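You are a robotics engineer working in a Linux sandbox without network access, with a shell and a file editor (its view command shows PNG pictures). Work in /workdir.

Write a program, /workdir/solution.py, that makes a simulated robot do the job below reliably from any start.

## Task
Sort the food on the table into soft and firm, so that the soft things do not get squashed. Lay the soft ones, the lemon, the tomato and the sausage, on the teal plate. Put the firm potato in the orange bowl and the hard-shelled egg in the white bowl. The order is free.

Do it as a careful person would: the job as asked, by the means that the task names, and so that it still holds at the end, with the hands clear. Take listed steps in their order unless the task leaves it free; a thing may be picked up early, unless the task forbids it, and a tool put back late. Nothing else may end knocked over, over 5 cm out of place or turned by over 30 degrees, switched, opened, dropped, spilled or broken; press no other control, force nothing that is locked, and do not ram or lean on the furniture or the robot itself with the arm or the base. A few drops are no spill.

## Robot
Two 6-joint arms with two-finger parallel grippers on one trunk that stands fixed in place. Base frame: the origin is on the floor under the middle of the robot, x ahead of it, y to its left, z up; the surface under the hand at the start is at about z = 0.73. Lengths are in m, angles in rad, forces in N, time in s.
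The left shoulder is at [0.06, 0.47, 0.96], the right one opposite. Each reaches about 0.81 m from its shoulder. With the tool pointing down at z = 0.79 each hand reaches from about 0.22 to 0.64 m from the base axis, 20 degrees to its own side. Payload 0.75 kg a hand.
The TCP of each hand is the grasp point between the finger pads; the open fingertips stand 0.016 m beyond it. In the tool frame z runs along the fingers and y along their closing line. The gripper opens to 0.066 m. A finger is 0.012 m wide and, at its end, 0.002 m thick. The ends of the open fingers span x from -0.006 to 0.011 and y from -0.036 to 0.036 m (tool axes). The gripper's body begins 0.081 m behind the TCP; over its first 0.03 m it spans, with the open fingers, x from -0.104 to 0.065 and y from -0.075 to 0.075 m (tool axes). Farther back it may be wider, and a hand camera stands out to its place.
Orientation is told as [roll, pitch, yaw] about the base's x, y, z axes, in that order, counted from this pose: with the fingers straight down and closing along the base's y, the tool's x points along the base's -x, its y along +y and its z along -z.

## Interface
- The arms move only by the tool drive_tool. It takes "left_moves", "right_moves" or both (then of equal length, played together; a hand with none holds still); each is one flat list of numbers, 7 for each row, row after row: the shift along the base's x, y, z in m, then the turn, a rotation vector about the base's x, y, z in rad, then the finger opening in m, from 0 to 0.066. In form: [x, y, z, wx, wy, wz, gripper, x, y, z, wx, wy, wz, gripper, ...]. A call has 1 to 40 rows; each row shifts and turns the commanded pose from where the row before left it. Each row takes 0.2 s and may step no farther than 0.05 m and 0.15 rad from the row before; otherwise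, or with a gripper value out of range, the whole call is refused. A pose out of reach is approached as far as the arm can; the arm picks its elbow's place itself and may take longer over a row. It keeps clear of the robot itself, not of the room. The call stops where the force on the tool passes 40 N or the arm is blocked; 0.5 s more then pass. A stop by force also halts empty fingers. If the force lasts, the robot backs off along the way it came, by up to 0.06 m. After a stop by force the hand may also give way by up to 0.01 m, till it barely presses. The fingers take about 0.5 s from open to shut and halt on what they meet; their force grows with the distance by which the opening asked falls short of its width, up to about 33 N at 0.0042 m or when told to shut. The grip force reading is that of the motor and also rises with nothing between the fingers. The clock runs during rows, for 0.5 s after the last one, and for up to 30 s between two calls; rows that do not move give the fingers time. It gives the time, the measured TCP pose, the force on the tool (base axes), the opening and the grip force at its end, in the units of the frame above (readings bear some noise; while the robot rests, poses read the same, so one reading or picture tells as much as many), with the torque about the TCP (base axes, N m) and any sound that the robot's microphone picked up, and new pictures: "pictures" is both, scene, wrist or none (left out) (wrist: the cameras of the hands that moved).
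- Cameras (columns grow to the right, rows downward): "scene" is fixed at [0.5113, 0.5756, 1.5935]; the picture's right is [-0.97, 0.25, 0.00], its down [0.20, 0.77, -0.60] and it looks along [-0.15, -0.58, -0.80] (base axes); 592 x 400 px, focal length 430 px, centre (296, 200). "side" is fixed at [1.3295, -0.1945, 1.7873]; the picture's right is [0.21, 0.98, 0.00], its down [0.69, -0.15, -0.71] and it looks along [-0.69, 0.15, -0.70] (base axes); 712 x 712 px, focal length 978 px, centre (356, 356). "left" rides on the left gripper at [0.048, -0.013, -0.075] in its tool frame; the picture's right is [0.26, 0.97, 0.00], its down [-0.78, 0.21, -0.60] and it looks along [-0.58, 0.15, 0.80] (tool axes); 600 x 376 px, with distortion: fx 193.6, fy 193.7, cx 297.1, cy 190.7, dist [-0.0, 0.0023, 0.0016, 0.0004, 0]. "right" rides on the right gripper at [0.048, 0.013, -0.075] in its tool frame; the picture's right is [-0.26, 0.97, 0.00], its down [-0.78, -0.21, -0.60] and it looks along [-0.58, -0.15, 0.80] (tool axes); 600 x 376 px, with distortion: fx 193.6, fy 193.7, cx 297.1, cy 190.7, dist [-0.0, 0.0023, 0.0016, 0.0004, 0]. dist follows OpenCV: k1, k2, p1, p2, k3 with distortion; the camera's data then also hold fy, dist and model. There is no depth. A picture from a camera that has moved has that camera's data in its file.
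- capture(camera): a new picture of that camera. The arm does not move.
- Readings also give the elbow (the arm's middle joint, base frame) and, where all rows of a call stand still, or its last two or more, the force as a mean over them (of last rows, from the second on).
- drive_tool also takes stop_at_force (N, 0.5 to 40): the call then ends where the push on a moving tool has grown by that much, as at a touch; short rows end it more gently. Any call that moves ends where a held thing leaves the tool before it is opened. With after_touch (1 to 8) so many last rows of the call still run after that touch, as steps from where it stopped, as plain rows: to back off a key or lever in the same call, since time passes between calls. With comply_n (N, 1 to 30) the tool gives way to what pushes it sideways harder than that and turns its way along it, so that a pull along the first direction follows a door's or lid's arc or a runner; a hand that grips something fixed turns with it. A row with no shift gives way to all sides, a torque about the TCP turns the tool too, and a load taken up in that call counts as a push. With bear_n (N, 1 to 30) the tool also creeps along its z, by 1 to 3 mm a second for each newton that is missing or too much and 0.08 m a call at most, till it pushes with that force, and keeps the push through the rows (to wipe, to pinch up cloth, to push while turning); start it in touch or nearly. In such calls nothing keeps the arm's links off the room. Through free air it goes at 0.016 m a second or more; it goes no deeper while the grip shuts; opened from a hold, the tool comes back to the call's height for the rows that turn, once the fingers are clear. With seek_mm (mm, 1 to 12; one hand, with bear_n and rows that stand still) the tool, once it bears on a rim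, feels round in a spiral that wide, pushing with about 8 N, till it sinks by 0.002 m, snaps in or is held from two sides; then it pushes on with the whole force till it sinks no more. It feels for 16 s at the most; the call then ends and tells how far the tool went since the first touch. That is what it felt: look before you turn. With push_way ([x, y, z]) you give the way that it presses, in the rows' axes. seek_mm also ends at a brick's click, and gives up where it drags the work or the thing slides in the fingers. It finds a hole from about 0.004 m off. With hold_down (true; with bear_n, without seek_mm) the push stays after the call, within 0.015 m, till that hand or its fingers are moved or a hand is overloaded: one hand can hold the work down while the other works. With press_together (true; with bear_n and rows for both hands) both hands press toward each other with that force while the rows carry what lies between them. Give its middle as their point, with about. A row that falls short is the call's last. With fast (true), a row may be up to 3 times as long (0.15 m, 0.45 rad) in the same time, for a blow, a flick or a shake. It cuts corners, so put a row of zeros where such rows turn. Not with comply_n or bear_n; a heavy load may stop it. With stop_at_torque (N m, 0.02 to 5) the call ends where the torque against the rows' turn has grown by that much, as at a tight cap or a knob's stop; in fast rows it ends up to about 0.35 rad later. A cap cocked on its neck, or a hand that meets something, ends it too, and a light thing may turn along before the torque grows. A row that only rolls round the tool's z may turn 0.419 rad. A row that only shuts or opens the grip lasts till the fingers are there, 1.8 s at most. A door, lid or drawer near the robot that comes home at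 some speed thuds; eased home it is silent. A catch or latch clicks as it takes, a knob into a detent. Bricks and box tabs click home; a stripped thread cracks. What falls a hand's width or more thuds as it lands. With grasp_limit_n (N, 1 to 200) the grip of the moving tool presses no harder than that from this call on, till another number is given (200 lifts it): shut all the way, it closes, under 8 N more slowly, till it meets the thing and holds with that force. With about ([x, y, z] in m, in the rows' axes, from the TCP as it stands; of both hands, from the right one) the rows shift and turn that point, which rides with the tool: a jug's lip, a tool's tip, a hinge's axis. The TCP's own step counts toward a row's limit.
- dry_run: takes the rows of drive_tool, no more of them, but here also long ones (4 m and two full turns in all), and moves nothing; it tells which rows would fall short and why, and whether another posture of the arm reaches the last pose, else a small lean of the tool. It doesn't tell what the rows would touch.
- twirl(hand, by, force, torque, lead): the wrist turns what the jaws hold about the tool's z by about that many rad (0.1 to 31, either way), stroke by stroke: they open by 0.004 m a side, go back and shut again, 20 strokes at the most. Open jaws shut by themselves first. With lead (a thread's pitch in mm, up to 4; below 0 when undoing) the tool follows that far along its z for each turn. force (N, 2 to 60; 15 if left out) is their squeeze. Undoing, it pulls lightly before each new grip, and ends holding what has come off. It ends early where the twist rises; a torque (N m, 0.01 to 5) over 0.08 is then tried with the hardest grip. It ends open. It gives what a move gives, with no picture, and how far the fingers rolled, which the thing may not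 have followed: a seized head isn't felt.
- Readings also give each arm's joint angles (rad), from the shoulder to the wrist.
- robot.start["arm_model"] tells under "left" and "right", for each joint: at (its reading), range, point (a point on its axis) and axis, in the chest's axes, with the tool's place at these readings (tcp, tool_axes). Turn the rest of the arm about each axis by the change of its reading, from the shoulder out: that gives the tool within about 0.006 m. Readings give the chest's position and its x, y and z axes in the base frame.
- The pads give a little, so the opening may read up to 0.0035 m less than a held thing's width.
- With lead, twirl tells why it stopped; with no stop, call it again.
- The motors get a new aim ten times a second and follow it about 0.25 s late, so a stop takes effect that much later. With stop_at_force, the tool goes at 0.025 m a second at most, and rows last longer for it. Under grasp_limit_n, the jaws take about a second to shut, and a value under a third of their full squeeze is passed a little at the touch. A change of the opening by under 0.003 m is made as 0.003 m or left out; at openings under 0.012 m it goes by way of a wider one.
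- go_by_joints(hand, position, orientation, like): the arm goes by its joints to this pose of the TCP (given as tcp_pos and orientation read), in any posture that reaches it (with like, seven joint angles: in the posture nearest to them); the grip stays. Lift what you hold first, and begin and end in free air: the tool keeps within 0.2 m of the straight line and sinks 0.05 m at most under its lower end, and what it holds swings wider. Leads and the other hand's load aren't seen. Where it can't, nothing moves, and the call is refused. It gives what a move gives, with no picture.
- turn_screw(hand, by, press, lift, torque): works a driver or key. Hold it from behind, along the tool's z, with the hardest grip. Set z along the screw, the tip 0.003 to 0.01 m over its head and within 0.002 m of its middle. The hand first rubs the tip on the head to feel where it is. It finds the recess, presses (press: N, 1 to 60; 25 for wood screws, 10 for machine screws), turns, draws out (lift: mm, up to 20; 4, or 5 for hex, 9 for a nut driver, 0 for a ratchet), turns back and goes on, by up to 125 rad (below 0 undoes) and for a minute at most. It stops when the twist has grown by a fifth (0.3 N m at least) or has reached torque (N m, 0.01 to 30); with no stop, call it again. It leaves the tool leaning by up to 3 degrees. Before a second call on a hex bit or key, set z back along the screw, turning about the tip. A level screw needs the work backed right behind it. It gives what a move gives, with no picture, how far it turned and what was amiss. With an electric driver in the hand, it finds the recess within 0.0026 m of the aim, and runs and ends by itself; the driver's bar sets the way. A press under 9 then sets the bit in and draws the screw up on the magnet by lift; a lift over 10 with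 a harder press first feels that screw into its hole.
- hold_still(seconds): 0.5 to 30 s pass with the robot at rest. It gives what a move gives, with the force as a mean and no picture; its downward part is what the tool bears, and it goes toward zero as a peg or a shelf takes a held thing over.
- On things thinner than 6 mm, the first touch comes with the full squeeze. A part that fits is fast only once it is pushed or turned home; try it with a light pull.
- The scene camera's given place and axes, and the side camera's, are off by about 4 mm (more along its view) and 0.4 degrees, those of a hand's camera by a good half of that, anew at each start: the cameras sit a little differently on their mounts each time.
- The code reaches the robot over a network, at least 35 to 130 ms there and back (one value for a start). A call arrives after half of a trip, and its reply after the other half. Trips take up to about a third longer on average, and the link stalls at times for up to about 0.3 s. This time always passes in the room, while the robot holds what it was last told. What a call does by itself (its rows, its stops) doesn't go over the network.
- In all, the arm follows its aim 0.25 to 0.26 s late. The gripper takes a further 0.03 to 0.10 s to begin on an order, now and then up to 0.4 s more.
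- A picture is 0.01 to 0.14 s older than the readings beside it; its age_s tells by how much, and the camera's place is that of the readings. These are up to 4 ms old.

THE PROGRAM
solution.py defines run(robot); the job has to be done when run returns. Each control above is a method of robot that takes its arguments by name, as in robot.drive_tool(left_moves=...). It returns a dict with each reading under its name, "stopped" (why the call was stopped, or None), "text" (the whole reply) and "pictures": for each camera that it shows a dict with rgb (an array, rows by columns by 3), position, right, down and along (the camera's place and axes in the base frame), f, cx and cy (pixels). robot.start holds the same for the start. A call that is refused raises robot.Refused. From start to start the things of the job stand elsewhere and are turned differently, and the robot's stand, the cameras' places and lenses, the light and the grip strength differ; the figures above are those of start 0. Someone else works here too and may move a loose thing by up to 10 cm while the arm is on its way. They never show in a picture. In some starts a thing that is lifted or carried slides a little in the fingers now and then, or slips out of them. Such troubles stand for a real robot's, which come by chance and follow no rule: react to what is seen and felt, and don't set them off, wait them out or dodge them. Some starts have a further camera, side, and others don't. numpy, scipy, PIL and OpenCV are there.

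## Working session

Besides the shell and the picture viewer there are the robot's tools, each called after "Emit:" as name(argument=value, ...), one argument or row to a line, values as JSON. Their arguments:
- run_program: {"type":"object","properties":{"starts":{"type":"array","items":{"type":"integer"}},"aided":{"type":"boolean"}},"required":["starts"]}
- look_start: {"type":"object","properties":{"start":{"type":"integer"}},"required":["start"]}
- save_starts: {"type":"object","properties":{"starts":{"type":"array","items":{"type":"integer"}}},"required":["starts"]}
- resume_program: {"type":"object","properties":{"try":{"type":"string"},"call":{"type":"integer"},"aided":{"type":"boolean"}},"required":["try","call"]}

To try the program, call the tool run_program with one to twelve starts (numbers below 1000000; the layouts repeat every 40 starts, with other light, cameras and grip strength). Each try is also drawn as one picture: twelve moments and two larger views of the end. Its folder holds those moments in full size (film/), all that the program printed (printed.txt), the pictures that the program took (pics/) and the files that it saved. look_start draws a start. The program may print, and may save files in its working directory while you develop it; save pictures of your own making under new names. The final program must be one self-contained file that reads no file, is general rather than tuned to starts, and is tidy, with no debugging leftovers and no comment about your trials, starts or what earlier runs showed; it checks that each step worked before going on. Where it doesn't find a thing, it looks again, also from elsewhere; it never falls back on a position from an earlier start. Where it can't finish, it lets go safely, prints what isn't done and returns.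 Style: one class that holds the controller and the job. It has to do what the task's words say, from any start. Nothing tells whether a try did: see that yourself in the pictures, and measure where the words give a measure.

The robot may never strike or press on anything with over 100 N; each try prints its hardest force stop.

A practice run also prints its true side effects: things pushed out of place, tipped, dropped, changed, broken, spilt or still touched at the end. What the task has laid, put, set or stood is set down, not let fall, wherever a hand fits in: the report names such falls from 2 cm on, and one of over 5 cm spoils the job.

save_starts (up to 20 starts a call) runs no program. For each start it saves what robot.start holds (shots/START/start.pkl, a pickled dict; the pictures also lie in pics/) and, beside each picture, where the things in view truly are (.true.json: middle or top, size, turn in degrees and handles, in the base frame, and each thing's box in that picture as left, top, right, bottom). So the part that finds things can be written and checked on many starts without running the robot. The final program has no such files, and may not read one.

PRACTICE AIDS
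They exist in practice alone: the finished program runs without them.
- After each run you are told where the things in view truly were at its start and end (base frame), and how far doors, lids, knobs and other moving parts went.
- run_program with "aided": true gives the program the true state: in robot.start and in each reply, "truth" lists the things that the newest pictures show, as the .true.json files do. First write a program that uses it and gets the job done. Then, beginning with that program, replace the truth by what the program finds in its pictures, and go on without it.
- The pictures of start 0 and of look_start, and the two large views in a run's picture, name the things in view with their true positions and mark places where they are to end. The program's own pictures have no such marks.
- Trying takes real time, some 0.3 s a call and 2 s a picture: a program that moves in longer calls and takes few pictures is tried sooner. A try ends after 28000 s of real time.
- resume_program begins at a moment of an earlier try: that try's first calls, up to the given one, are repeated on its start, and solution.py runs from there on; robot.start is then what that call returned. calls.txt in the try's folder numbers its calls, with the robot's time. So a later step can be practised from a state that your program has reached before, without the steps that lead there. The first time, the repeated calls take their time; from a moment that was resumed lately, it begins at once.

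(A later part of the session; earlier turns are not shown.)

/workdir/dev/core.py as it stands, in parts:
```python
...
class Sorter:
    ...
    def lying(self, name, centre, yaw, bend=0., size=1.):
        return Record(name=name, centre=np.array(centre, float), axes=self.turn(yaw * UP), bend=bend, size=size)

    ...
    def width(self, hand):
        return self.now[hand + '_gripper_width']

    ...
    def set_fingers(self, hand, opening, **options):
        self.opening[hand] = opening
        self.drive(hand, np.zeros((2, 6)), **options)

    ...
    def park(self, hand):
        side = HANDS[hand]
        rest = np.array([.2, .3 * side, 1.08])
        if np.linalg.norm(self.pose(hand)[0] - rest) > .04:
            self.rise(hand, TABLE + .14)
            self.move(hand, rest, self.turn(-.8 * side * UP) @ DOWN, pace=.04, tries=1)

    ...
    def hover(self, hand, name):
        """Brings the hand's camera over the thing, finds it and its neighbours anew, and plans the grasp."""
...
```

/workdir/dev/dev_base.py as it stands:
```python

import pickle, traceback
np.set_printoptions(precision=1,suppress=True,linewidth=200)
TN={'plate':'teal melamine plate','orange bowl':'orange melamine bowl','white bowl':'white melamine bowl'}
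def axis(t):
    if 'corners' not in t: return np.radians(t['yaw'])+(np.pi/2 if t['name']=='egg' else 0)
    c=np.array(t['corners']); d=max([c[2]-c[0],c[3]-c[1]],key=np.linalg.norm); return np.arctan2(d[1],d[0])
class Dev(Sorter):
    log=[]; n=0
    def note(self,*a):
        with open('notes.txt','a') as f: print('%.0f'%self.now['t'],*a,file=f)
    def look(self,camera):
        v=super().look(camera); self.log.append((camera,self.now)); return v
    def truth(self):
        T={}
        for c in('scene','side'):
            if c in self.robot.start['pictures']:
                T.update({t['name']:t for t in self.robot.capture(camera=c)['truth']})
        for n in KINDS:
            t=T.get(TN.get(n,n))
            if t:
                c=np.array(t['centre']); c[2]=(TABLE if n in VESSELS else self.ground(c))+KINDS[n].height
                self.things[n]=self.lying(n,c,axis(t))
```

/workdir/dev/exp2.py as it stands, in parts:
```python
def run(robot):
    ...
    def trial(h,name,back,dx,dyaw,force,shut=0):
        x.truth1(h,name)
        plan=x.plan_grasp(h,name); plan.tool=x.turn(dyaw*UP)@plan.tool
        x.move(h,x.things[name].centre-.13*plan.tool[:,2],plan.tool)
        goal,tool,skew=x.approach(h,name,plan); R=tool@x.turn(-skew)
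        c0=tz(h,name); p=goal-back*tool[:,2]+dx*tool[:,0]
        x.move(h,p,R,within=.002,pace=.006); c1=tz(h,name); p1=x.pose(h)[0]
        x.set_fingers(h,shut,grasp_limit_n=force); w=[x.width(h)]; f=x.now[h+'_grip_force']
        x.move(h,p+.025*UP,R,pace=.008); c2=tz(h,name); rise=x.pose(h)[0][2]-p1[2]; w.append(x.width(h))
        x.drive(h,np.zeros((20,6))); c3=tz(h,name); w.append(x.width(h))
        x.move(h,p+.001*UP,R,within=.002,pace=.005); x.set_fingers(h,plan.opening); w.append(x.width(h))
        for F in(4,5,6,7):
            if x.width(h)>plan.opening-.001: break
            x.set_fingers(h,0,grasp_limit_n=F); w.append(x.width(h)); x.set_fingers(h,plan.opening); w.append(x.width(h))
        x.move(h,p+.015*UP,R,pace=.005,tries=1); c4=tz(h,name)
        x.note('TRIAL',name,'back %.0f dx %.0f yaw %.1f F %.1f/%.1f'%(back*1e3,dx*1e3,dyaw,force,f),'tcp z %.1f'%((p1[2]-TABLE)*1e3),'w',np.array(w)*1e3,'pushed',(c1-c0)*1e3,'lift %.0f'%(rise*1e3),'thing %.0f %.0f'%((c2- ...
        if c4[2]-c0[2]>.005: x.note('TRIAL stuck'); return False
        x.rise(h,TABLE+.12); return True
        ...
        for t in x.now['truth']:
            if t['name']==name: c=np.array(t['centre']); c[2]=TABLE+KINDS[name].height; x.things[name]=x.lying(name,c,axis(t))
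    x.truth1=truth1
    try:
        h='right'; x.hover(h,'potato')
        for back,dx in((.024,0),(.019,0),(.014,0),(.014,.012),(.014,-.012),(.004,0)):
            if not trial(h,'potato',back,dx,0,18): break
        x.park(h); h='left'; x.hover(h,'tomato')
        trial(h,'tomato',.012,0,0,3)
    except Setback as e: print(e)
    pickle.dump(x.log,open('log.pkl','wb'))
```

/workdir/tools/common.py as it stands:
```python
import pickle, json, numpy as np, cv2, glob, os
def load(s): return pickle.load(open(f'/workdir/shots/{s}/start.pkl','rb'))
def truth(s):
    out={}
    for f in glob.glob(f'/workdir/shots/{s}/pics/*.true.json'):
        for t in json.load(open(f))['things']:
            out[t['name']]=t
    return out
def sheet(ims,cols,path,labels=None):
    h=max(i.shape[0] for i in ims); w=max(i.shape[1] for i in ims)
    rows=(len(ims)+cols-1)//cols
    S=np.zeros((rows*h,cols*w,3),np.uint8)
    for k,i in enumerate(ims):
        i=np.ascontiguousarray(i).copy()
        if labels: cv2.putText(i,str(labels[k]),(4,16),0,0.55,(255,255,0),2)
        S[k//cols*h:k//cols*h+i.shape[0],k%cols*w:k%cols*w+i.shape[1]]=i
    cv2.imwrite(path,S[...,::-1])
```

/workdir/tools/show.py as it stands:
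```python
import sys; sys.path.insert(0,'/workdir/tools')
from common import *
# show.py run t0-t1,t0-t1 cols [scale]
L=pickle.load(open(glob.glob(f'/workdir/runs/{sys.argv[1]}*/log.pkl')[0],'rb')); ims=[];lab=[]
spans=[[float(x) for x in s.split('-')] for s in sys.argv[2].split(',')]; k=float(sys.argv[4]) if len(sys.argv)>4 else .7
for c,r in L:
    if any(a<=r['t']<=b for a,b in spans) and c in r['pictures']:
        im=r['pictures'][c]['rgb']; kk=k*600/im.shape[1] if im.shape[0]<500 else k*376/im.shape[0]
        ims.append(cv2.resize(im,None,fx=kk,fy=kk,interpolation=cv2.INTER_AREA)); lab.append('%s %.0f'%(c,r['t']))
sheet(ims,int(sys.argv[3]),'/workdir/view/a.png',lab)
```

```bash
cd /workdir; sed -n 262,470p dev/core.py
```

```text
        """For each kind of thing, how much each colour looks like it."""
        levels = np.arange(2, 256, 4)
        cube = self.tint(np.stack(np.meshgrid(levels, levels, levels, indexing='ij'), -1)).reshape(-1, 3)
        tables = {}
        for name, kind in KINDS.items():
            path = np.concatenate([np.linspace(a, b, 20) for a, b in zip(kind.tones, kind.tones[1:])])
            distance = cKDTree(self.tint(path)).query(cube)[0] / kind.spread
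            telling = 1 if name == 'white bowl' else np.clip(.5 + 4 * np.hypot(cube[:, 0], cube[:, 1]), 0, 1)
            tables[name] = (telling / (1 + distance ** 4)).astype(np.float32)
        tables['lemon'] *= 1 - .7 * tables['potato']
        return tables

    def look(self, camera):
        if camera in HANDS:
            self.drive(camera, np.zeros((1, 6)), pictures='wrist')
        reply = self.now if camera in HANDS else self.robot.capture(camera=camera)
        return self.make_view(camera, reply['pictures'][camera])

    def make_view(self, camera, picture):
        """A picture with its geometry, the fingers masked out and the colours balanced on the robot's grey."""
        rgb = cv2.GaussianBlur(picture['rgb'], (0, 0), .7).astype(np.float32)
        view = Record(
            eye=np.array(picture['position'], float), axes=np.array([picture[k] for k in ('right', 'down', 'along')], float),
            focal=np.array([picture['f'], picture.get('fy', picture['f'])]),
            middle=np.array([picture['cx'], picture['cy']]) - .5, lens=picture.get('dist', np.zeros(5)),
            rgb=rgb, free=np.ones(rgb.shape[:2], np.float32))
        if camera in HANDS:
            view.tcp, view.tool = self.pose(camera)
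            view.mount = (view.eye - view.tcp) @ view.tool + self.mount[camera]
            view.aim = view.axes @ view.tool
            self.skewed(view, np.zeros(3))
            bulk = np.concatenate([FINGER_EDGES.reshape(-1, 3), FINGER[4:], [(-.04, .04, -.07), (0, .08, -.07)]])
            for finger in self.fingers(bulk, self.width(camera)):
                self.cover(view, view.tcp + finger @ view.tool.T)
            grey, usual = rgb[view.free == 0], (1.05, 1, .97)
        else:
            deck = np.stack(np.meshgrid(np.arange(0, .14, .005), np.arange(-.35, .35, .005), DECK), -1).reshape(-1, 3)
            grey, usual = self.sample(rgb, self.project(view, deck)), (1.014, 1, 1.018)
        grey = grey[(grey.min(-1) > 20) & (grey.max(-1) < 250)]
        gain = np.clip(usual / np.median(grey / grey[:, 1:2], 0), .85, 1.18) if len(grey) > 50 else 1
        rgb = np.minimum(rgb * (1 + (gain - 1) * np.minimum((255 - rgb) / 20, 1)), 255).astype(np.float32)
        level = rgb.astype(np.int32) >> 2
        view.code = level[..., 0] << 12 | level[..., 1] << 6 | level[..., 2]
        view.lab = cv2.cvtColor(rgb / 255, cv2.COLOR_RGB2Lab)
        return view

    def skewed(self, view, skew):
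        """Turns a hand's camera about the TCP by what the hand truly stands off its reading."""
        tool = view.tool @ self.turn(skew)
        view.eye, view.axes = view.tcp + tool @ view.mount, view.aim @ tool.T
        return view

    def cover(self, view, points):
        hull = cv2.convexHull(self.project(view, points).round().astype(np.int32))
        cv2.fillPoly(view.free, [hull], 0)
        cv2.polylines(view.free, [hull], True, 0, 3)

    @staticmethod
    def project(view, points):
        c = (points - view.eye) @ view.axes.T
        depth = np.maximum(c[..., 2], 1e-3)
        x, y = np.clip(c[..., 0] / depth, -3, 3), np.clip(c[..., 1] / depth, -3, 3)
        k1, k2, p1, p2, k3 = view.lens
        r = np.minimum(x * x + y * y, 4)
        gain = 1 + r * (k1 + r * (k2 + r * k3))
        bent = [x * gain + 2 * p1 * x * y + p2 * (r + 2 * x * x), y * gain + p1 * (r + 2 * y * y) + 2 * p2 * x * y]
        return np.stack(bent, -1) * view.focal + view.middle

    @staticmethod
    def sample(image, pixels):
        flat = pixels.reshape(-1, 2).astype(np.float32)
        rows = np.pad(flat, ((0, -len(flat) % 1024), (0, 0))).reshape(-1, 1024, 2)
        values = cv2.remap(image, rows, None, cv2.INTER_LINEAR)
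        return values.reshape((-1,) + image.shape[2:])[:len(flat)].reshape(pixels.shape[:-1] + image.shape[2:])

    def calibrate(self, hand):
        """Finds where the hand's camera truly sits, from the edges of the open fingers."""
        view = self.look(hand)
        smooth = cv2.GaussianBlur(np.sqrt(view.rgb.astype(np.float32)), (0, 0), .7)
        edges = np.sqrt((cv2.Sobel(smooth, -1, 1, 0) ** 2 + cv2.Sobel(smooth, -1, 0, 1) ** 2).sum(-1))
        lines = self.fingers(FINGER_EDGES, OPEN).reshape(-1, 2, 3) @ view.tool.T + view.tcp
        counts = [14, 5, 14] * 2
        points = np.concatenate([np.linspace(*line, count) for line, count in zip(lines, counts)])
        ahead = points + .01 * np.repeat(lines[:, 1] - lines[:, 0], counts, 0)
        steps = np.arange(-7, 8) * .001
        shifts = np.stack(np.meshgrid(steps, steps, steps), -1).reshape(-1, 3)
        strength = self.sample(np.sqrt(cv2.GaussianBlur(edges, (0, 0), 1.2)), self.project(view, points - shifts[:, None]))
        shift = shifts[np.argmax(strength.mean(-1) - 550 * (shifts ** 2).sum(-1))]
        for _ in range(2):
            pixels = self.project(view, points - shift)
            normal = self.unit(self.project(view, ahead - shift) - pixels)[:, ::-1] * [1, -1]
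            offsets = np.linspace(-2.5, 2.5, 21)
            profile = self.sample(edges, pixels[:, None] + normal[:, None] * offsets[:, None])
            weight = np.maximum(profile - .7 * profile.max(-1, keepdims=True), 1e-6)
            found = pixels + normal * (weight @ offsets / weight.sum(-1))[:, None]
            clear = (profile.max(-1) > 2) & (np.abs(offsets[profile.argmax(-1)]) < 2.4)
            shift = least_squares(lambda s: np.r_[((self.project(view, points - s) - found) * normal).sum(-1) * clear, s / .005],
                                  shift, loss='soft_l1', f_scale=.4, x_scale=.001).x
        self.mount[hand] = self.mount[hand] + shift @ view.tool

    # ------------------------------------------------------------------ finding things

    def silhouette(self, view, thing, count=24):
        """Points where the camera's rays graze the thing; its centre may be a list of centres."""
        eye = (view.eye - thing.centre) @ thing.axes / KINDS[thing.name].half
        far = np.maximum(np.linalg.norm(eye, axis=-1, keepdims=True), 1.05)
        toward = self.unit(eye)
        across = self.unit(np.cross(toward, [1, 0, 0]))
        angle = np.linspace(0, 2 * np.pi, count, endpoint=False)[:, None]
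        ring = np.cos(angle) * across[..., None, :] + np.sin(angle) * np.cross(toward, across)[..., None, :]
        ring = (toward / far)[..., None, :] + ring * np.sqrt(1 - far ** -2)[..., None, :]
        if thing.name in VESSELS:
            ring = np.where(ring[..., 2:] > 0, self.unit(ring * [1, 1, 0]), ring)
        return thing.centre[..., None, :] + self.skin(thing, ring)

    def outline(self, view, thing, count):
        """The thing's outline in the picture, with outward normals and pixels per metre."""
        points = self.silhouette(view, thing, count)
        rim = self.project(view, points)
        normal = self.unit((np.roll(rim, -1, -2) - np.roll(rim, 1, -2))[..., ::-1] * [1, -1])
        normal *= np.sign((normal * (rim - rim.mean(-2, keepdims=True))).sum((-1, -2), keepdims=True))
        return rim, normal, view.focal[0] / np.maximum((points - view.eye) @ view.axes[2], .03)

    def rate(self, view, thing, likeness):
        """How well the thing explains the picture: its colour inside, not outside, and an edge all round."""
        rim, normal, scale = self.outline(view, thing, 48 if thing.name in VESSELS else 24)
        band = normal * np.maximum(.004 * scale, 2)[..., None]
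        inner, outer = rim - band, rim + band
        seen = self.sample(view.free, inner) * self.sample(view.free, outer)

        def average(values, weight):
            return (values * weight).sum(-1) / (weight.sum(-1) + .03 * weight.shape[-1])

        body = np.concatenate([inner, (inner + rim.mean(-2, keepdims=True)) / 2], -2)
        inside = average(self.sample(likeness, body), self.sample(view.free, body))
        outside = average(self.sample(likeness, outer) + self.sample(likeness, outer + band), seen) / 2
        step = np.linalg.norm(self.sample(view.lab, inner) - self.sample(view.lab, outer), axis=-1)
        contrast = average(np.minimum(step / 20, 1), seen)
        return inside * (contrast - .5 * outside) * np.minimum(seen.mean(-1) / (.2 if thing.name in VESSELS else .6), 1)

    def score_map(self, view, name, grid):
        """The best rating at each place of the grid, and the yaw that gives it."""
        likeness = self.tables[name][view.code]
        core = KINDS[name].half[1] * .7 * np.array([[0, 0, 0], [1, 0, 0], [-1, 0, 0], [0, 1, 0], [0, -1, 0]])
        pixels = self.project(view, grid[..., None, :] + core)
        hopeful = self.sample(likeness * view.free, pixels).sum(-1) > .3 * self.sample(view.free, pixels).sum(-1) + .1
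        score, turned = np.zeros(grid.shape[:2], np.float32), np.zeros(grid.shape[:2])
        if hopeful.any():
            count = {'sausage': 24, 'potato': 8, 'lemon': 6, 'egg': 6}.get(name, 1)
            yaws = np.arange(count) * np.pi / count
            rated = np.array([self.rate(view, self.lying(name, grid[hopeful], yaw), likeness) for yaw in yaws])
            score[hopeful], turned[hopeful] = rated.max(0), yaws[rated.argmax(0)]
        return score, turned

    def places(self, name, low, high, pitch):
        """A grid of places where the thing's middle would lie."""
        axes = [np.arange(a, b, pitch) for a, b in zip(low, high)]
        grid = np.stack(np.meshgrid(*axes, [TABLE], indexing='ij'), -1)[:, :, 0]
        grid[..., 2] = (TABLE if name in VESSELS else self.ground(grid)) + KINDS[name].height
        return grid

    @staticmethod
    def spread_out(score, inner, outer):
        """The best score between inner and outer grid steps from each place."""
        steps = np.arange(-outer, outer + 1)
        away = np.hypot(steps[:, None], steps)
        return cv2.dilate(score, ((away >= inner) & (away <= outer)).astype(np.uint8))

    def search(self, views, name):
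        """The likeliest place of the thing on the whole table and its score; patterns that repeat count less."""
        pitch = .004
        grid = self.places(name, (.16, -.56), (.84, .56), pitch)
        maps = [self.score_map(view, name, grid) for view in views]
        scores = []
        for score, _ in maps:
            score = np.maximum(score, 0)
            if name not in VESSELS:
                score = score - .7 * self.spread_out(score, int(max(.04, KINDS[name].half[0]) / pitch), int(.09 / pitch))
            scores.append(np.maximum(score, 0))
        total = np.mean([self.spread_out(score, 0, 3) for score in scores], 0)
        peak = np.unravel_index(total.argmax(), total.shape)
        near = np.linalg.norm(grid - grid[peak], axis=-1) < .025
        bests = [np.unravel_index((score * near).argmax(), score.shape) for score in scores]
        weights = np.array([score[best] * near[best] for score, best in zip(scores, bests)]) ** 2 + 1e-9
        centre = np.average([grid[best] for best in bests], 0, weights)
        clearest = weights.argmax()
        self.debug = total, grid
        return self.lying(name, centre, maps[clearest][1][bests[clearest]]), total[peak]

    def spot(self, view, name, around, reach):
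        """The thing as this view shows it near a place, or None."""
        grid = self.places(name, around[:2] - reach, around[:2] + reach, .003)
        score, yaw = self.score_map(view, name, grid)
        best = np.unravel_index(np.argmax(score - np.linalg.norm(grid - around, axis=-1)), score.shape)
        self.last_score = score[best]
        return self.lying(name, grid[best], yaw[best]) if score[best] > .25 else None

    def trace(self, view, thing, reach):
        """Follows the thing's true edge within reach of its expected outline."""
        count = 120 if thing.name in VESSELS else 72
        rim, normal, scale = self.outline(view, thing, count)
        offsets = np.linspace(-reach, reach, 41)
        way = normal[:, None]
        pixels = rim[:, None] + (scale[:, None] * offsets)[..., None] * way
        likeness = self.tables[thing.name][view.code]
        step = np.linalg.norm(self.sample(view.lab, pixels - way) - self.sample(view.lab, pixels + way), axis=-1)
        free = self.sample(view.free, pixels - 2 * way) * self.sample(view.free, pixels + 2 * way) > .99
        fading = self.sample(likeness, pixels - 3 * way) - self.sample(likeness, pixels + 3 * way)
        gain = np.where(free, np.sqrt(step) * (1 + .5 * fading), 2) - .5 * (offsets / reach) ** 2
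```

```bash
cd /workdir; cat runs/012_start1/notes.txt; cat runs/012_start1/printed.txt; head -30 runs/012_start1/calls.txt; python3 -c "
import pickle
d=pickle.load(open('shots/1/start.pkl','rb'))
print(d.keys()); print(d['text']); print({k:v for k,v in d['arm_model']['left'].items()})
import json,glob
for t in json.load(open('shots/1/pics/000_side.true.json'))['things']: print(t)
"
```

```text
32 stage egg 0 score 0.45 miss [  0.8  -1.4 131.2] skew [ 0.1 -0.2 -0. ] size 0.986 flank 0.3
34 stage egg 1 score 0.50 miss [-3.6  2.6 81.2] skew [-0.1 -1.2 -0. ] size 0.980 flank 0.3
37 stage egg 2 score 0.43 miss [-0.4 -1.1 54.1] skew [ 0.2 -1.7  0.1] size 0.977 flank 0.3
39 stage egg 3 score 0.51 miss [-0.7  0.2 32.2] skew [ 0.4 -1.7  0.1] size 0.975 flank 0.1
41 down egg [-0.5  1.4 -1.2] [4.0, 3.7, 6.6]
44 shut egg 0.041 6.5
54 held egg [-0.9  0.   1.1] [-4.7 -1.3  5.7] size 0.998
54 vessel score 0.69 [-2.4  0.7  0.1] [ 0.3 -0.5 -0. ]
54 release egg [ 0.6 -0.2  0.8] tilt 1 lift 3.5 room 100.0
60 at [-0.2 -1.   1.3] 0.041 [-28.1, -12.8, 2.3]
67 after egg score 0.61 [-1.   2.  -3.2]
74 stage potato 0 score 0.73 miss [ -1.2  -0.4 130. ] skew [-0.1 -0.1 -0. ] size 1.018 flank 0.4
76 stage potato 1 score 0.56 miss [ 2.6 -4.7 84.9] skew [1.4 1.3 0. ] size 1.019 flank 0.1
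81 stage potato 2 score 0.59 miss [-0.4 -0.7 54.6] skew [1.7 1.3 0. ] size 1.020 flank 0.1
83 stage potato 3 score 0.63 miss [-0.4 -1.6 33.9] skew [ 1.9  1.4 -0. ] size 1.019 flank 0.2
85 stage potato 4 score 0.59 miss [ 0.  -1.3 33.5] skew [ 1.9  1.3 -0. ] size 1.019 flank 0.2
87 stage potato 5 score 0.68 miss [ 0.9  0.7 34.3] skew [2.  1.3 0. ] size 1.019 flank -0.0
90 stage potato 6 score 0.58 miss [-0.3  0.5 33.7] skew [2.  1.3 0. ] size 1.019 flank 0.1
92 down potato [-0.7 -0.7  1.9] [2.6, 3.8, 5.4]
93 shut potato 0.0648 10.3
104 held potato [-0.7 -0.   3.9] [1.4 0.8 1.7] size 1.000
104 vessel score 0.61 [ 4.8 -5.1 -1. ] [-0.1  0.3  0. ]
104 release potato [ 0.6 -0.   0.8] tilt 40 lift 12.2 room 50.0
112 at [ 0.8 -0.3  1.9] 0.0644 [-25.4, -19.2, 6.0]
119 after potato score 0.38 [-10.  -13.  -10.8]
130 stage tomato 0 score 0.46 miss [  0.4   0.6 127.2] skew [-0.  0.  0.] size 1.013 flank 0.7
132 stage tomato 1 score 0.49 miss [-2.6  6.2 85.5] skew [-2.7 -0.8  0. ] size 1.016 flank 1.3
134 stage tomato 2 score 0.42 miss [-1.9  1.1 55.8] skew [-3.3 -2.2  0.1] size 1.027 flank 0.6
138 stage tomato 3 score 0.28 miss [-2.6 -0.3 32.6] skew [-3.2 -2.5  0.1] size 1.038 flank 0.4
140 down tomato [1.4 0.3 1.9] [2.5, -4.3, 5.6]
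142 shut tomato 0.0635 3.6
150 held tomato [ 1.3 -0.   3.5] [ 1.9 -0.9  0.9] size 1.001
150 vessel score 0.58 [-19.4   2.1  -0. ] [-1.1 -0.4  0.1]
150 release tomato [0.6 0.2 0.8] tilt 13 lift 3.6 room 95.6
160 at [-1.5  1.7  0.5] 0.0635 [-26.1, 15.1, 0.6]
166 after tomato score 0.17 None
166 SETBACK the tomato is not seen where it was set down
176 stage tomato 0 score 0.54 miss [ -1.2   0.1 126. ] skew [ 0.2  0.3 -0. ] size 1.001 flank 0.2
179 stage tomato 1 score 0.58 miss [-4.2  8.1 80.6] skew [-1.9 -0.1  0. ] size 1.004 flank 1.6
183 stage tomato 2 score 0.63 miss [-3.2 -1.2 53.5] skew [-2.2 -1.3  0.1] size 1.010 flank 0.3
185 stage tomato 3 score 0.57 miss [-0.7  1.  32.2] skew [-2.3 -1.5  0.1] size 1.017 flank 0.4
187 stage tomato 4 score 0.56 miss [ 0.4  0.6 34.1] skew [-2.4 -1.6  0.1] size 1.023 flank 0.4
190 down tomato [-2.9 -1.  -2.5] [-6.9, 13.3, 3.5]
192 shut tomato 0.0538 4.0
201 held tomato [-2.3 -0.   0.8] [-1.3 -1.3 -4.2] size 1.002
201 vessel score 0.56 [-23.2   2.9  -0.2] [-0.7 -0.7  0. ]
201 release tomato [0.6 0.2 0.8] tilt 11 lift 3.5 room 89.5
207 at [ 0.5 -0.3  0.3] 0.0538 [1.7, -2.2, 3.1]
214 after tomato score 0.48 [ 2.  -7.  -1.8]
220 stage lemon 0 score 0.76 miss [ -2.3   2.7 126. ] skew [ 0. -0. -0.] size 1.017 flank -0.0
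222 stage lemon 1 score 0.76 miss [-7.2  6.8 84.8] skew [-2.8 -2.   0. ] size 1.023 flank 0.2
224 stage lemon 2 score 0.68 miss [-3.1 -2.9 54.3] skew [-2.3 -3.1  0.2] size 1.028 flank -0.1
226 stage lemon 3 score 0.63 miss [ 0.5 -1.2 33. ] skew [-2.1 -3.2  0.2] size 1.030 flank -0.0
229 down lemon [-3.4 -0.4 -3.5] [-17.2, 17.1, 3.8]
231 shut lemon 0.0547 3.6
241 held lemon [-3.3  0.  -0.8] [-2.1 -0.2 -4.5] size 1.001
241 vessel score 0.38 [17.2 -4.5  0.7] [-0.3  0.3  0.1]
241 release lemon [0.6 0.2 0.8] tilt 18 lift 4.3 room 15.7
250 at [-2.6  1.  -2.5] 0.0547 [-16.1, 6.2, -3.3]
256 after lemon score 0.78 [  5.  -10.   -8.4]
265 stage sausage 0 score 0.71 miss [  0.9   0.3 129.1] skew [ 0. -0.  0.] size 1.017 flank -0.4
268 stage sausage 1 score 0.62 miss [-0.  10.4 84.5] skew [-3.7  0.4  0. ] size 1.024 flank -0.2
271 stage sausage 2 score 0.69 miss [-1.6 -1.5 55.1] skew [-3.8 -0.6  0.1] size 1.032 flank -0.3
273 stage sausage 3 score 0.68 miss [ 0.3 -0.9 34.5] skew [-3.5 -0.6  0.2] size 1.036 flank -0.6
275 down sausage [-2.1  1.  -0.9] [3.8, -1.5, 4.9]
278 shut sausage 0.0169 3.0
279 SETBACK the sausage is not between the fingers
294 stage sausage 0 score 0.62 miss [ -0.3   2.  129.6] skew [ 0.1  0.3 -0. ] size 1.019 flank -0.0
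296 stage sausage 1 score 0.63 miss [-1.1 11.9 84.3] skew [-3.6  0.9  0. ] size 1.025 flank 0.1
300 stage sausage 2 score 0.68 miss [-2.3 -0.7 54.3] skew [-3.7 -0.1  0.1] size 1.031 flank -0.2
302 stage sausage 3 score 0.60 miss [-0.3 -2.3 33.8] skew [-3.5 -0.4  0.2] size 1.035 flank -0.5
305 down sausage [-2.5  1.9 -1.4] [-13.7, 8.1, 6.8]
308 shut sausage 0.0137 3.8
308 SETBACK the sausage is not between the fingers
solution.py:498: RuntimeWarning: invalid value encountered in arccos
  + np.arccos(-tool[2, 2]) + 2 * abs(tool[2, 1]))
tomato the tomato is not seen where it was set down
sausage the sausage is not between the fingers
sausage the sausage is not between the fingers
1 2.6 s drive_tool
2 3.4 s drive_tool
3 5.7 s drive_tool
4 6.5 s drive_tool
5 6.6 s capture
6 6.7 s capture
7 8.7 s drive_tool
8 10.7 s drive_tool
9 11.5 s drive_tool
10 14.2 s drive_tool
11 16.8 s drive_tool
12 19.5 s drive_tool
13 20.2 s drive_tool
14 22.9 s drive_tool
15 25.5 s drive_tool
16 28.1 s drive_tool
17 28.8 s drive_tool
18 29.9 s drive_tool
19 30.9 s drive_tool
20 31.6 s drive_tool
21 33.3 s drive_tool
22 34.0 s drive_tool
23 35.5 s drive_tool
24 36.5 s drive_tool
25 37.3 s drive_tool
26 38.5 s drive_tool
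27 39.4 s drive_tool
28 41.3 s drive_tool
29 43.7 s drive_tool
30 45.3 s drive_tool
dict_keys(['stopped', 'text', 't', 'left_tcp_pos', 'left_orientation', 'left_wrist_force', 'left_torque', 'left_gripper_width', 'left_grip_force', 'left_joint angles', 'left_elbow', 'right_tcp_pos', 'right_orientation', 'right_wrist_force', 'right_torque', 'right_gripper_width', 'right_grip_force', 'right_joint angles', 'right_elbow', 'chest position', 'chest axes', 'pictures', 'arm_model'])
t: 0.0
left_tcp_pos: [0.3685, 0.198, 1.0127]
left_orientation: [0.009, 0.01, -0.002]
left_wrist_force: [0.1, 0.2, 0.3]
left_torque: [-0.03, -0.06, -0.02]
left_gripper_width: 0.0659
left_grip_force: 0.0
left_joint angles: [0.723, 0.192, 0.0, 1.482, 0.0, 1.482, 0.721]
left_elbow: [0.1468, 0.3939, 1.2428]
right_tcp_pos: [0.3255, -0.1387, 1.0064]
right_orientation: [-0.009, 0.007, 0.004]
right_wrist_force: [0.4, -0.3, -0.3]
right_torque: [-0.02, 0.03, -0.01]
right_gripper_width: 0.0659
right_grip_force: 0.1
right_joint angles: [0.895, 0.237, 0.0, 1.438, 0.0, 1.477, 0.892]
right_elbow: [0.1399, -0.3698, 1.2382]
chest position: [-0.0001, 0.0, 0.9601]
chest axes: [[1.0, 0.0, 0.0], [0.0, 1.0, 0.0], [0.0, 0.0, 1.0]]
{'at': [0.72274, 0.19146, 0.0, 1.48213, -0.00017, 1.48213, 0.72065], 'range': [[-3.05433, 3.05433], [-1.81514, 1.22173], [0.0, 0.0], [0.03491, 3.10669], [-3.05433, 3.05433], [-1.8326, 2.19911], [-3.05433, 3.05433]], 'point': [[0.06, 0.47, -0.048], [0.06, 0.47, 0.0], [0.06, 0.47, 0.0], [0.1467, 0.3936, 0.2832], [0.2959, 0.262, 0.2627], [0.3705, 0.1962, 0.2524], [0.3694, 0.1972, 0.1477]], 'axis': [[0.0, 0.0, -1.0], [0.6614, 0.75, 0.0], [0.0, 0.0, 0.0], [0.6614, 0.75, 0.0], [-0.7461, 0.6579, 0.1025], [0.6614, 0.75, 0.0001], [0.0104, -0.0094, 0.9999]], 'slides': [False, False, False, False, False, False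, False], 'tcp': [0.3685, 0.1981, 0.0527], 'tool_axes': [[-1.0, 0.0012, 0.0097], [0.0013, 1.0, 0.0094], [-0.0096, 0.0094, -0.9999]]}
{'name': 'lemon', 'centre': [0.419, 0.062, 0.758], 'corners': [[0.4, 0.041, 0.76], [0.461, 0.041, 0.759], [0.435, 0.087, 0.756], [0.385, 0.08, 0.758]], 'top_z': 0.787, 'box': [362, 376, 399, 424]}
{'name': 'teal melamine plate', 'centre': [0.621, 0.2, 0.74], 'size': [0.224, 0.218, 0.02], 'yaw': 1.0, 'tilt': 0, 'foot_top_z': [0.73, 0.75], 'box': [452, 407, 609, 543]}
{'name': 'tomato', 'centre': [0.3, 0.041, 0.756], 'corners': [[0.287, 0.011, 0.757], [0.33, 0.029, 0.754], [0.315, 0.07, 0.76], [0.269, 0.051, 0.752]], 'top_z': 0.782, 'box': [314, 332, 355, 372]}
{'name': 'sausage', 'centre': [0.418, 0.223, 0.742], 'corners': [[0.437, 0.17, 0.744], [0.451, 0.181, 0.742], [0.401, 0.281, 0.741], [0.391, 0.269, 0.741]], 'top_z': 0.754, 'box': [444, 346, 493, 395]}
{'name': 'potato', 'centre': [0.333, -0.067, 0.756], 'size': [0.091, 0.066, 0.053], 'yaw': -78.0, 'tilt': 0, 'foot_top_z': [0.73, 0.783], 'box': [251, 369, 310, 414]}
{'name': 'orange melamine bowl', 'centre': [0.615, -0.042, 0.758], 'size': [0.136, 0.133, 0.056], 'yaw': -51.0, 'tilt': 0, 'foot_top_z': [0.73, 0.786], 'box': [327, 478, 431, 576]}
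{'name': 'egg', 'centre': [0.306, -0.33, 0.749], 'size': [0.043, 0.043, 0.057], 'yaw': 44.0, 'tilt': 98, 'foot_top_z': [0.718, 0.781], 'box': [96, 423, 128, 459]}
{'name': 'white melamine bowl', 'centre': [0.583, -0.23, 0.758], 'size': [0.136, 0.133, 0.056], 'yaw': -180.0, 'tilt': 0, 'foot_top_z': [0.73, 0.786], 'box': [181, 514, 289, 619]}
{'name': 'cream checker', 'centre': [0.493, -0.36, 0.746], 'size': [0.03, 0.029, 0.008], 'yaw': -168.0, 'tilt': 0, 'foot_top_z': [0.742, 0.75], 'box': [111, 547, 135, 570]}
{'name': 'cream checker', 'centre': [0.453, -0.4, 0.746], 'size': [0.03, 0.029, 0.008], 'yaw': -118.0, 'tilt': 0, 'foot_top_z': [0.742, 0.75], 'box': [73, 534, 98, 557]}
{'name': 'cream checker', 'centre': [0.533, -0.4, 0.746], 'size': [0.03, 0.029, 0.008], 'yaw': -171.0, 'tilt': 0, 'foot_top_z': [0.742, 0.75], 'box': [87, 586, 112, 611]}
{'name': 'cream checker', 'centre': [0.453, -0.48, 0.746], 'size': [0.03, 0.029, 0.008], 'yaw': -119.0, 'tilt': 0, 'foot_top_z': [0.742, 0.75], 'box': [11, 559, 37, 583]}
```

```bash
cd /workdir; python3 -c "
import sys; sys.path.insert(0,'tools')
from common import *
ims=[cv2.resize(load(s)['pictures']['side']['rgb'][200:],None,fx=.55,fy=.55,interpolation=cv2.INTER_AREA) for s in range(20)]
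sheet(ims,4,'view/a.png',list(range(20)))
for s in list(range(20))+list(range(40,60))+list(range(80,100)): print(s,list(load(s)['pictures'].keys()),end='; ') if 'side' not in load(s)['pictures'] else None
"
```

```text
(no output)
```

View /workdir/view/a.png

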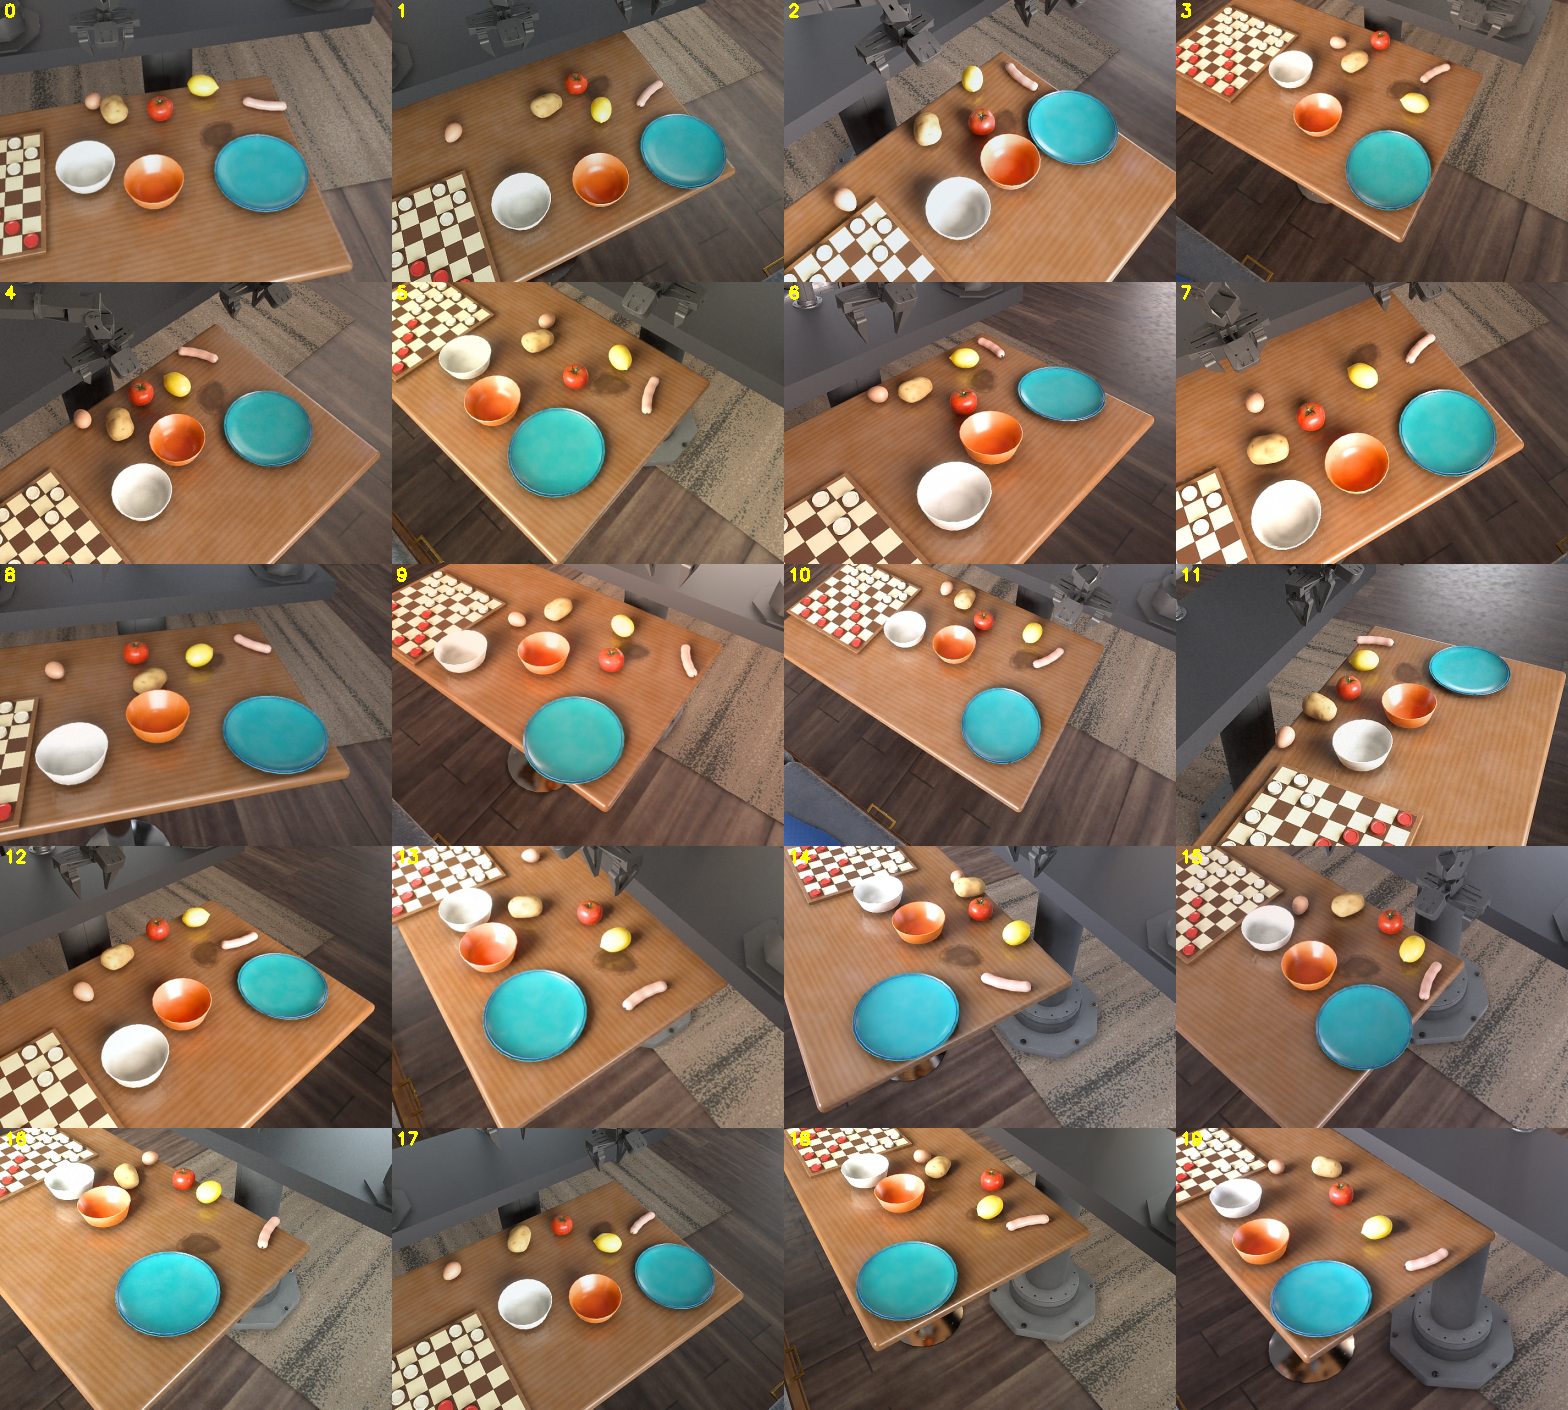

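```bash
cd /workdir; python3 tools/show.py 012 53-55,66-68,103-105,118-120,149-151,200-202,240-242,255-257 2 1.0
```

```text
(no output)
```

View /workdir/view/a.png

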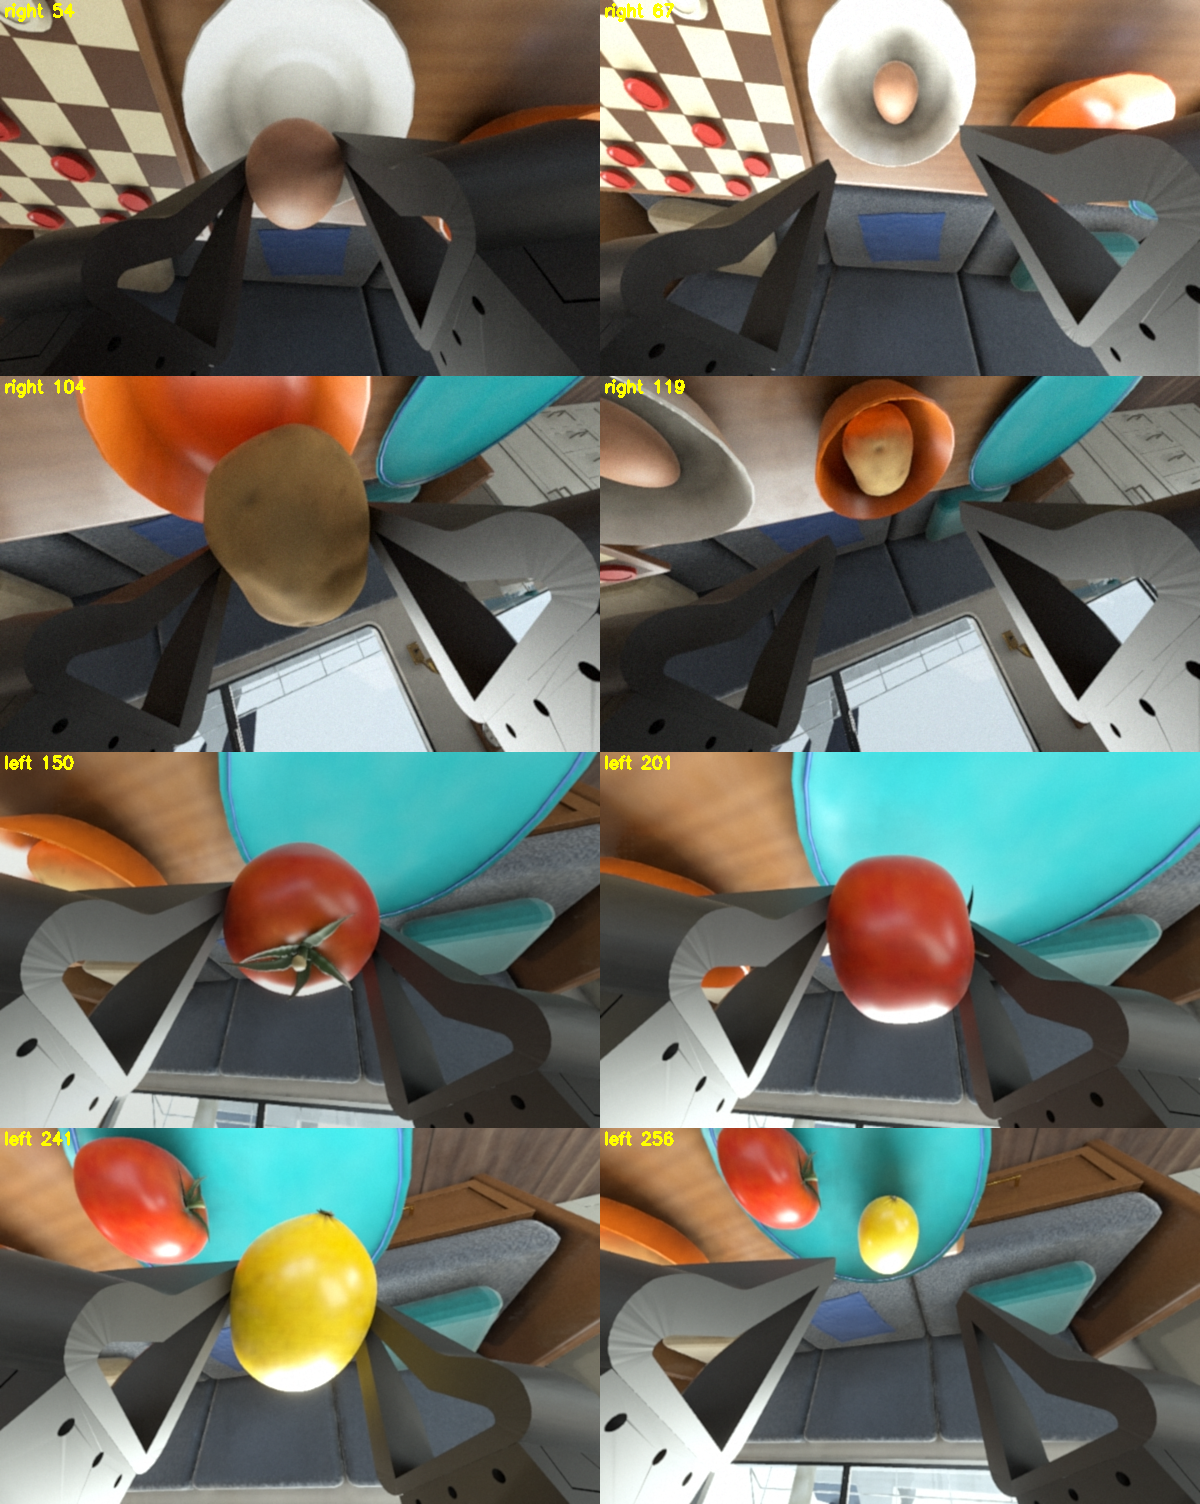

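```bash
cd /workdir; python3 - <<'E'
s=open('dev/exp2.py').read()
s=s.replace("""        for F in(4,5,6,7):""","""        if x.width(h)<plan.opening-.001:
            x.set_fingers(h,plan.opening,grasp_limit_n=200); w.append(x.width(h))
        for F in(4,5,6,7,9,12):""")
s=s.replace("""        trial(h,'tomato',.012,0,0,3)
""","""        trial(h,'tomato',.012,0,0,3)
        x.hover(h,'lemon'); trial(h,'lemon',.004,0,0,14)
        x.hover(h,'sausage'); trial(h,'sausage',.008,0,0,3); x.park(h)
""")
open('dev/exp2.py','w').write(s)
c=open('dev/core.py').read()
c=c.replace("return self.lying(name, grid[best], yaw[best]) if score[best] > .25 else None","return self.lying(name, grid[best], yaw[best]) if score[best] > .12 else None")
open('dev/core.py','w').write(c)
E
cat dev/core.py dev/dev_base.py dev/exp2.py > solution.py
```

```text
(no output)
```

Emit:
run_program(
  starts=[7],
  aided=true,
)

```text
start 7: the program ran to its end; ended at 31 s after 26 calls; force stops 0; side effects: none; picture: runs/015_start7/film.png
truly, at the start (base frame, m): lemon middle [0.391, 0.06, 0.758]; teal melamine plate middle [0.615, 0.155, 0.74], turned 13.0 degrees; tomato middle [0.429, -0.102, 0.756]; sausage middle [0.377, 0.239, 0.742]; potato middle [0.455, -0.22, 0.756], turned 73.0 degrees; orange melamine bowl middle [0.593, -0.07, 0.758], turned 180.0 degrees; egg middle [0.32, -0.199, 0.749], turned -108.0 degrees; white melamine bowl middle [0.618, -0.241, 0.758], turned 97.0 degrees; cream checker middle [0.503, -0.36, 0.746], turned -168.0 degrees; cream checker middle [0.463, -0.4, 0.746], turned -118.0 degrees; cream checker middle [0.543, -0.4, 0.746], turned -171.0 degrees; cream checker middle [0.463, -0.48, 0.746], turned -119.0 degrees; cream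 checker middle [0.503, -0.52, 0.746], turned -177.0 degrees; cream checker middle [0.463, -0.56, 0.746], turned -100.0 degrees; red checker middle [0.623, -0.48, 0.746], turned -106.0 degrees; red checker middle [0.663, -0.44, 0.746], turned -108.0 degrees
truly, at the end (base frame, m): lemon middle [0.391, 0.06, 0.758]; teal melamine plate middle [0.615, 0.155, 0.74], turned 13.0 degrees; tomato middle [0.429, -0.102, 0.756]; sausage middle [0.377, 0.239, 0.742]; potato middle [0.456, -0.219, 0.756], turned 73.0 degrees; orange melamine bowl middle [0.593, -0.07, 0.758], turned 180.0 degrees; egg middle [0.32, -0.199, 0.749], turned -108.0 degrees; white melamine bowl middle [0.618, -0.241, 0.758], turned 97.0 degrees; cream checker middle [0.503, -0.36, 0.746], turned -168.0 degrees; cream checker middle [0.463, -0.4, 0.746], turned -118.0 degrees; cream checker middle [0.543, -0.4, 0.746], turned -171.0 degrees; cream checker middle [0.463, -0.48, 0.746], turned -119.0 degrees; red checker middle [0.663, -0.44, 0.746], turned -108.0 degrees; cream checker middle [0.503, -0.52, 0.746], turned -177.0 degrees; red checker middle [0.703, -0.4, 0.746], turned -135.0 degrees; red checker middle [0.623, -0.48, 0.746], turned -106.0 degrees
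the right arm was stopped: stopped in row 4 (right hand): the held thing left the tool; the commanded pose is now the measured one
```

```bash
cd /workdir; cat runs/015_start7/notes.txt; python3 tools/show.py 015 0-40 3 .8
```

```text
16 stage potato 0 score 0.47 miss [  2.4  -3.1 127.9] skew [-0.1  0.2 -0. ] size 1.007 flank 0.1
18 stage potato 1 score 0.39 miss [-8.6  1.2 82.9] skew [-0.2 -1.6  0. ] size 1.011 flank 0.4
23 stage potato 2 score 0.30 miss [ 0.8  1.8 54.1] skew [-0.9 -2.1 -0.2] size 1.011 flank 0.7
25 stage potato 3 score 0.19 miss [ 1.1 -0.  34.7] skew [-1.2 -2.1 -0.2] size 1.010 flank 0.7
```

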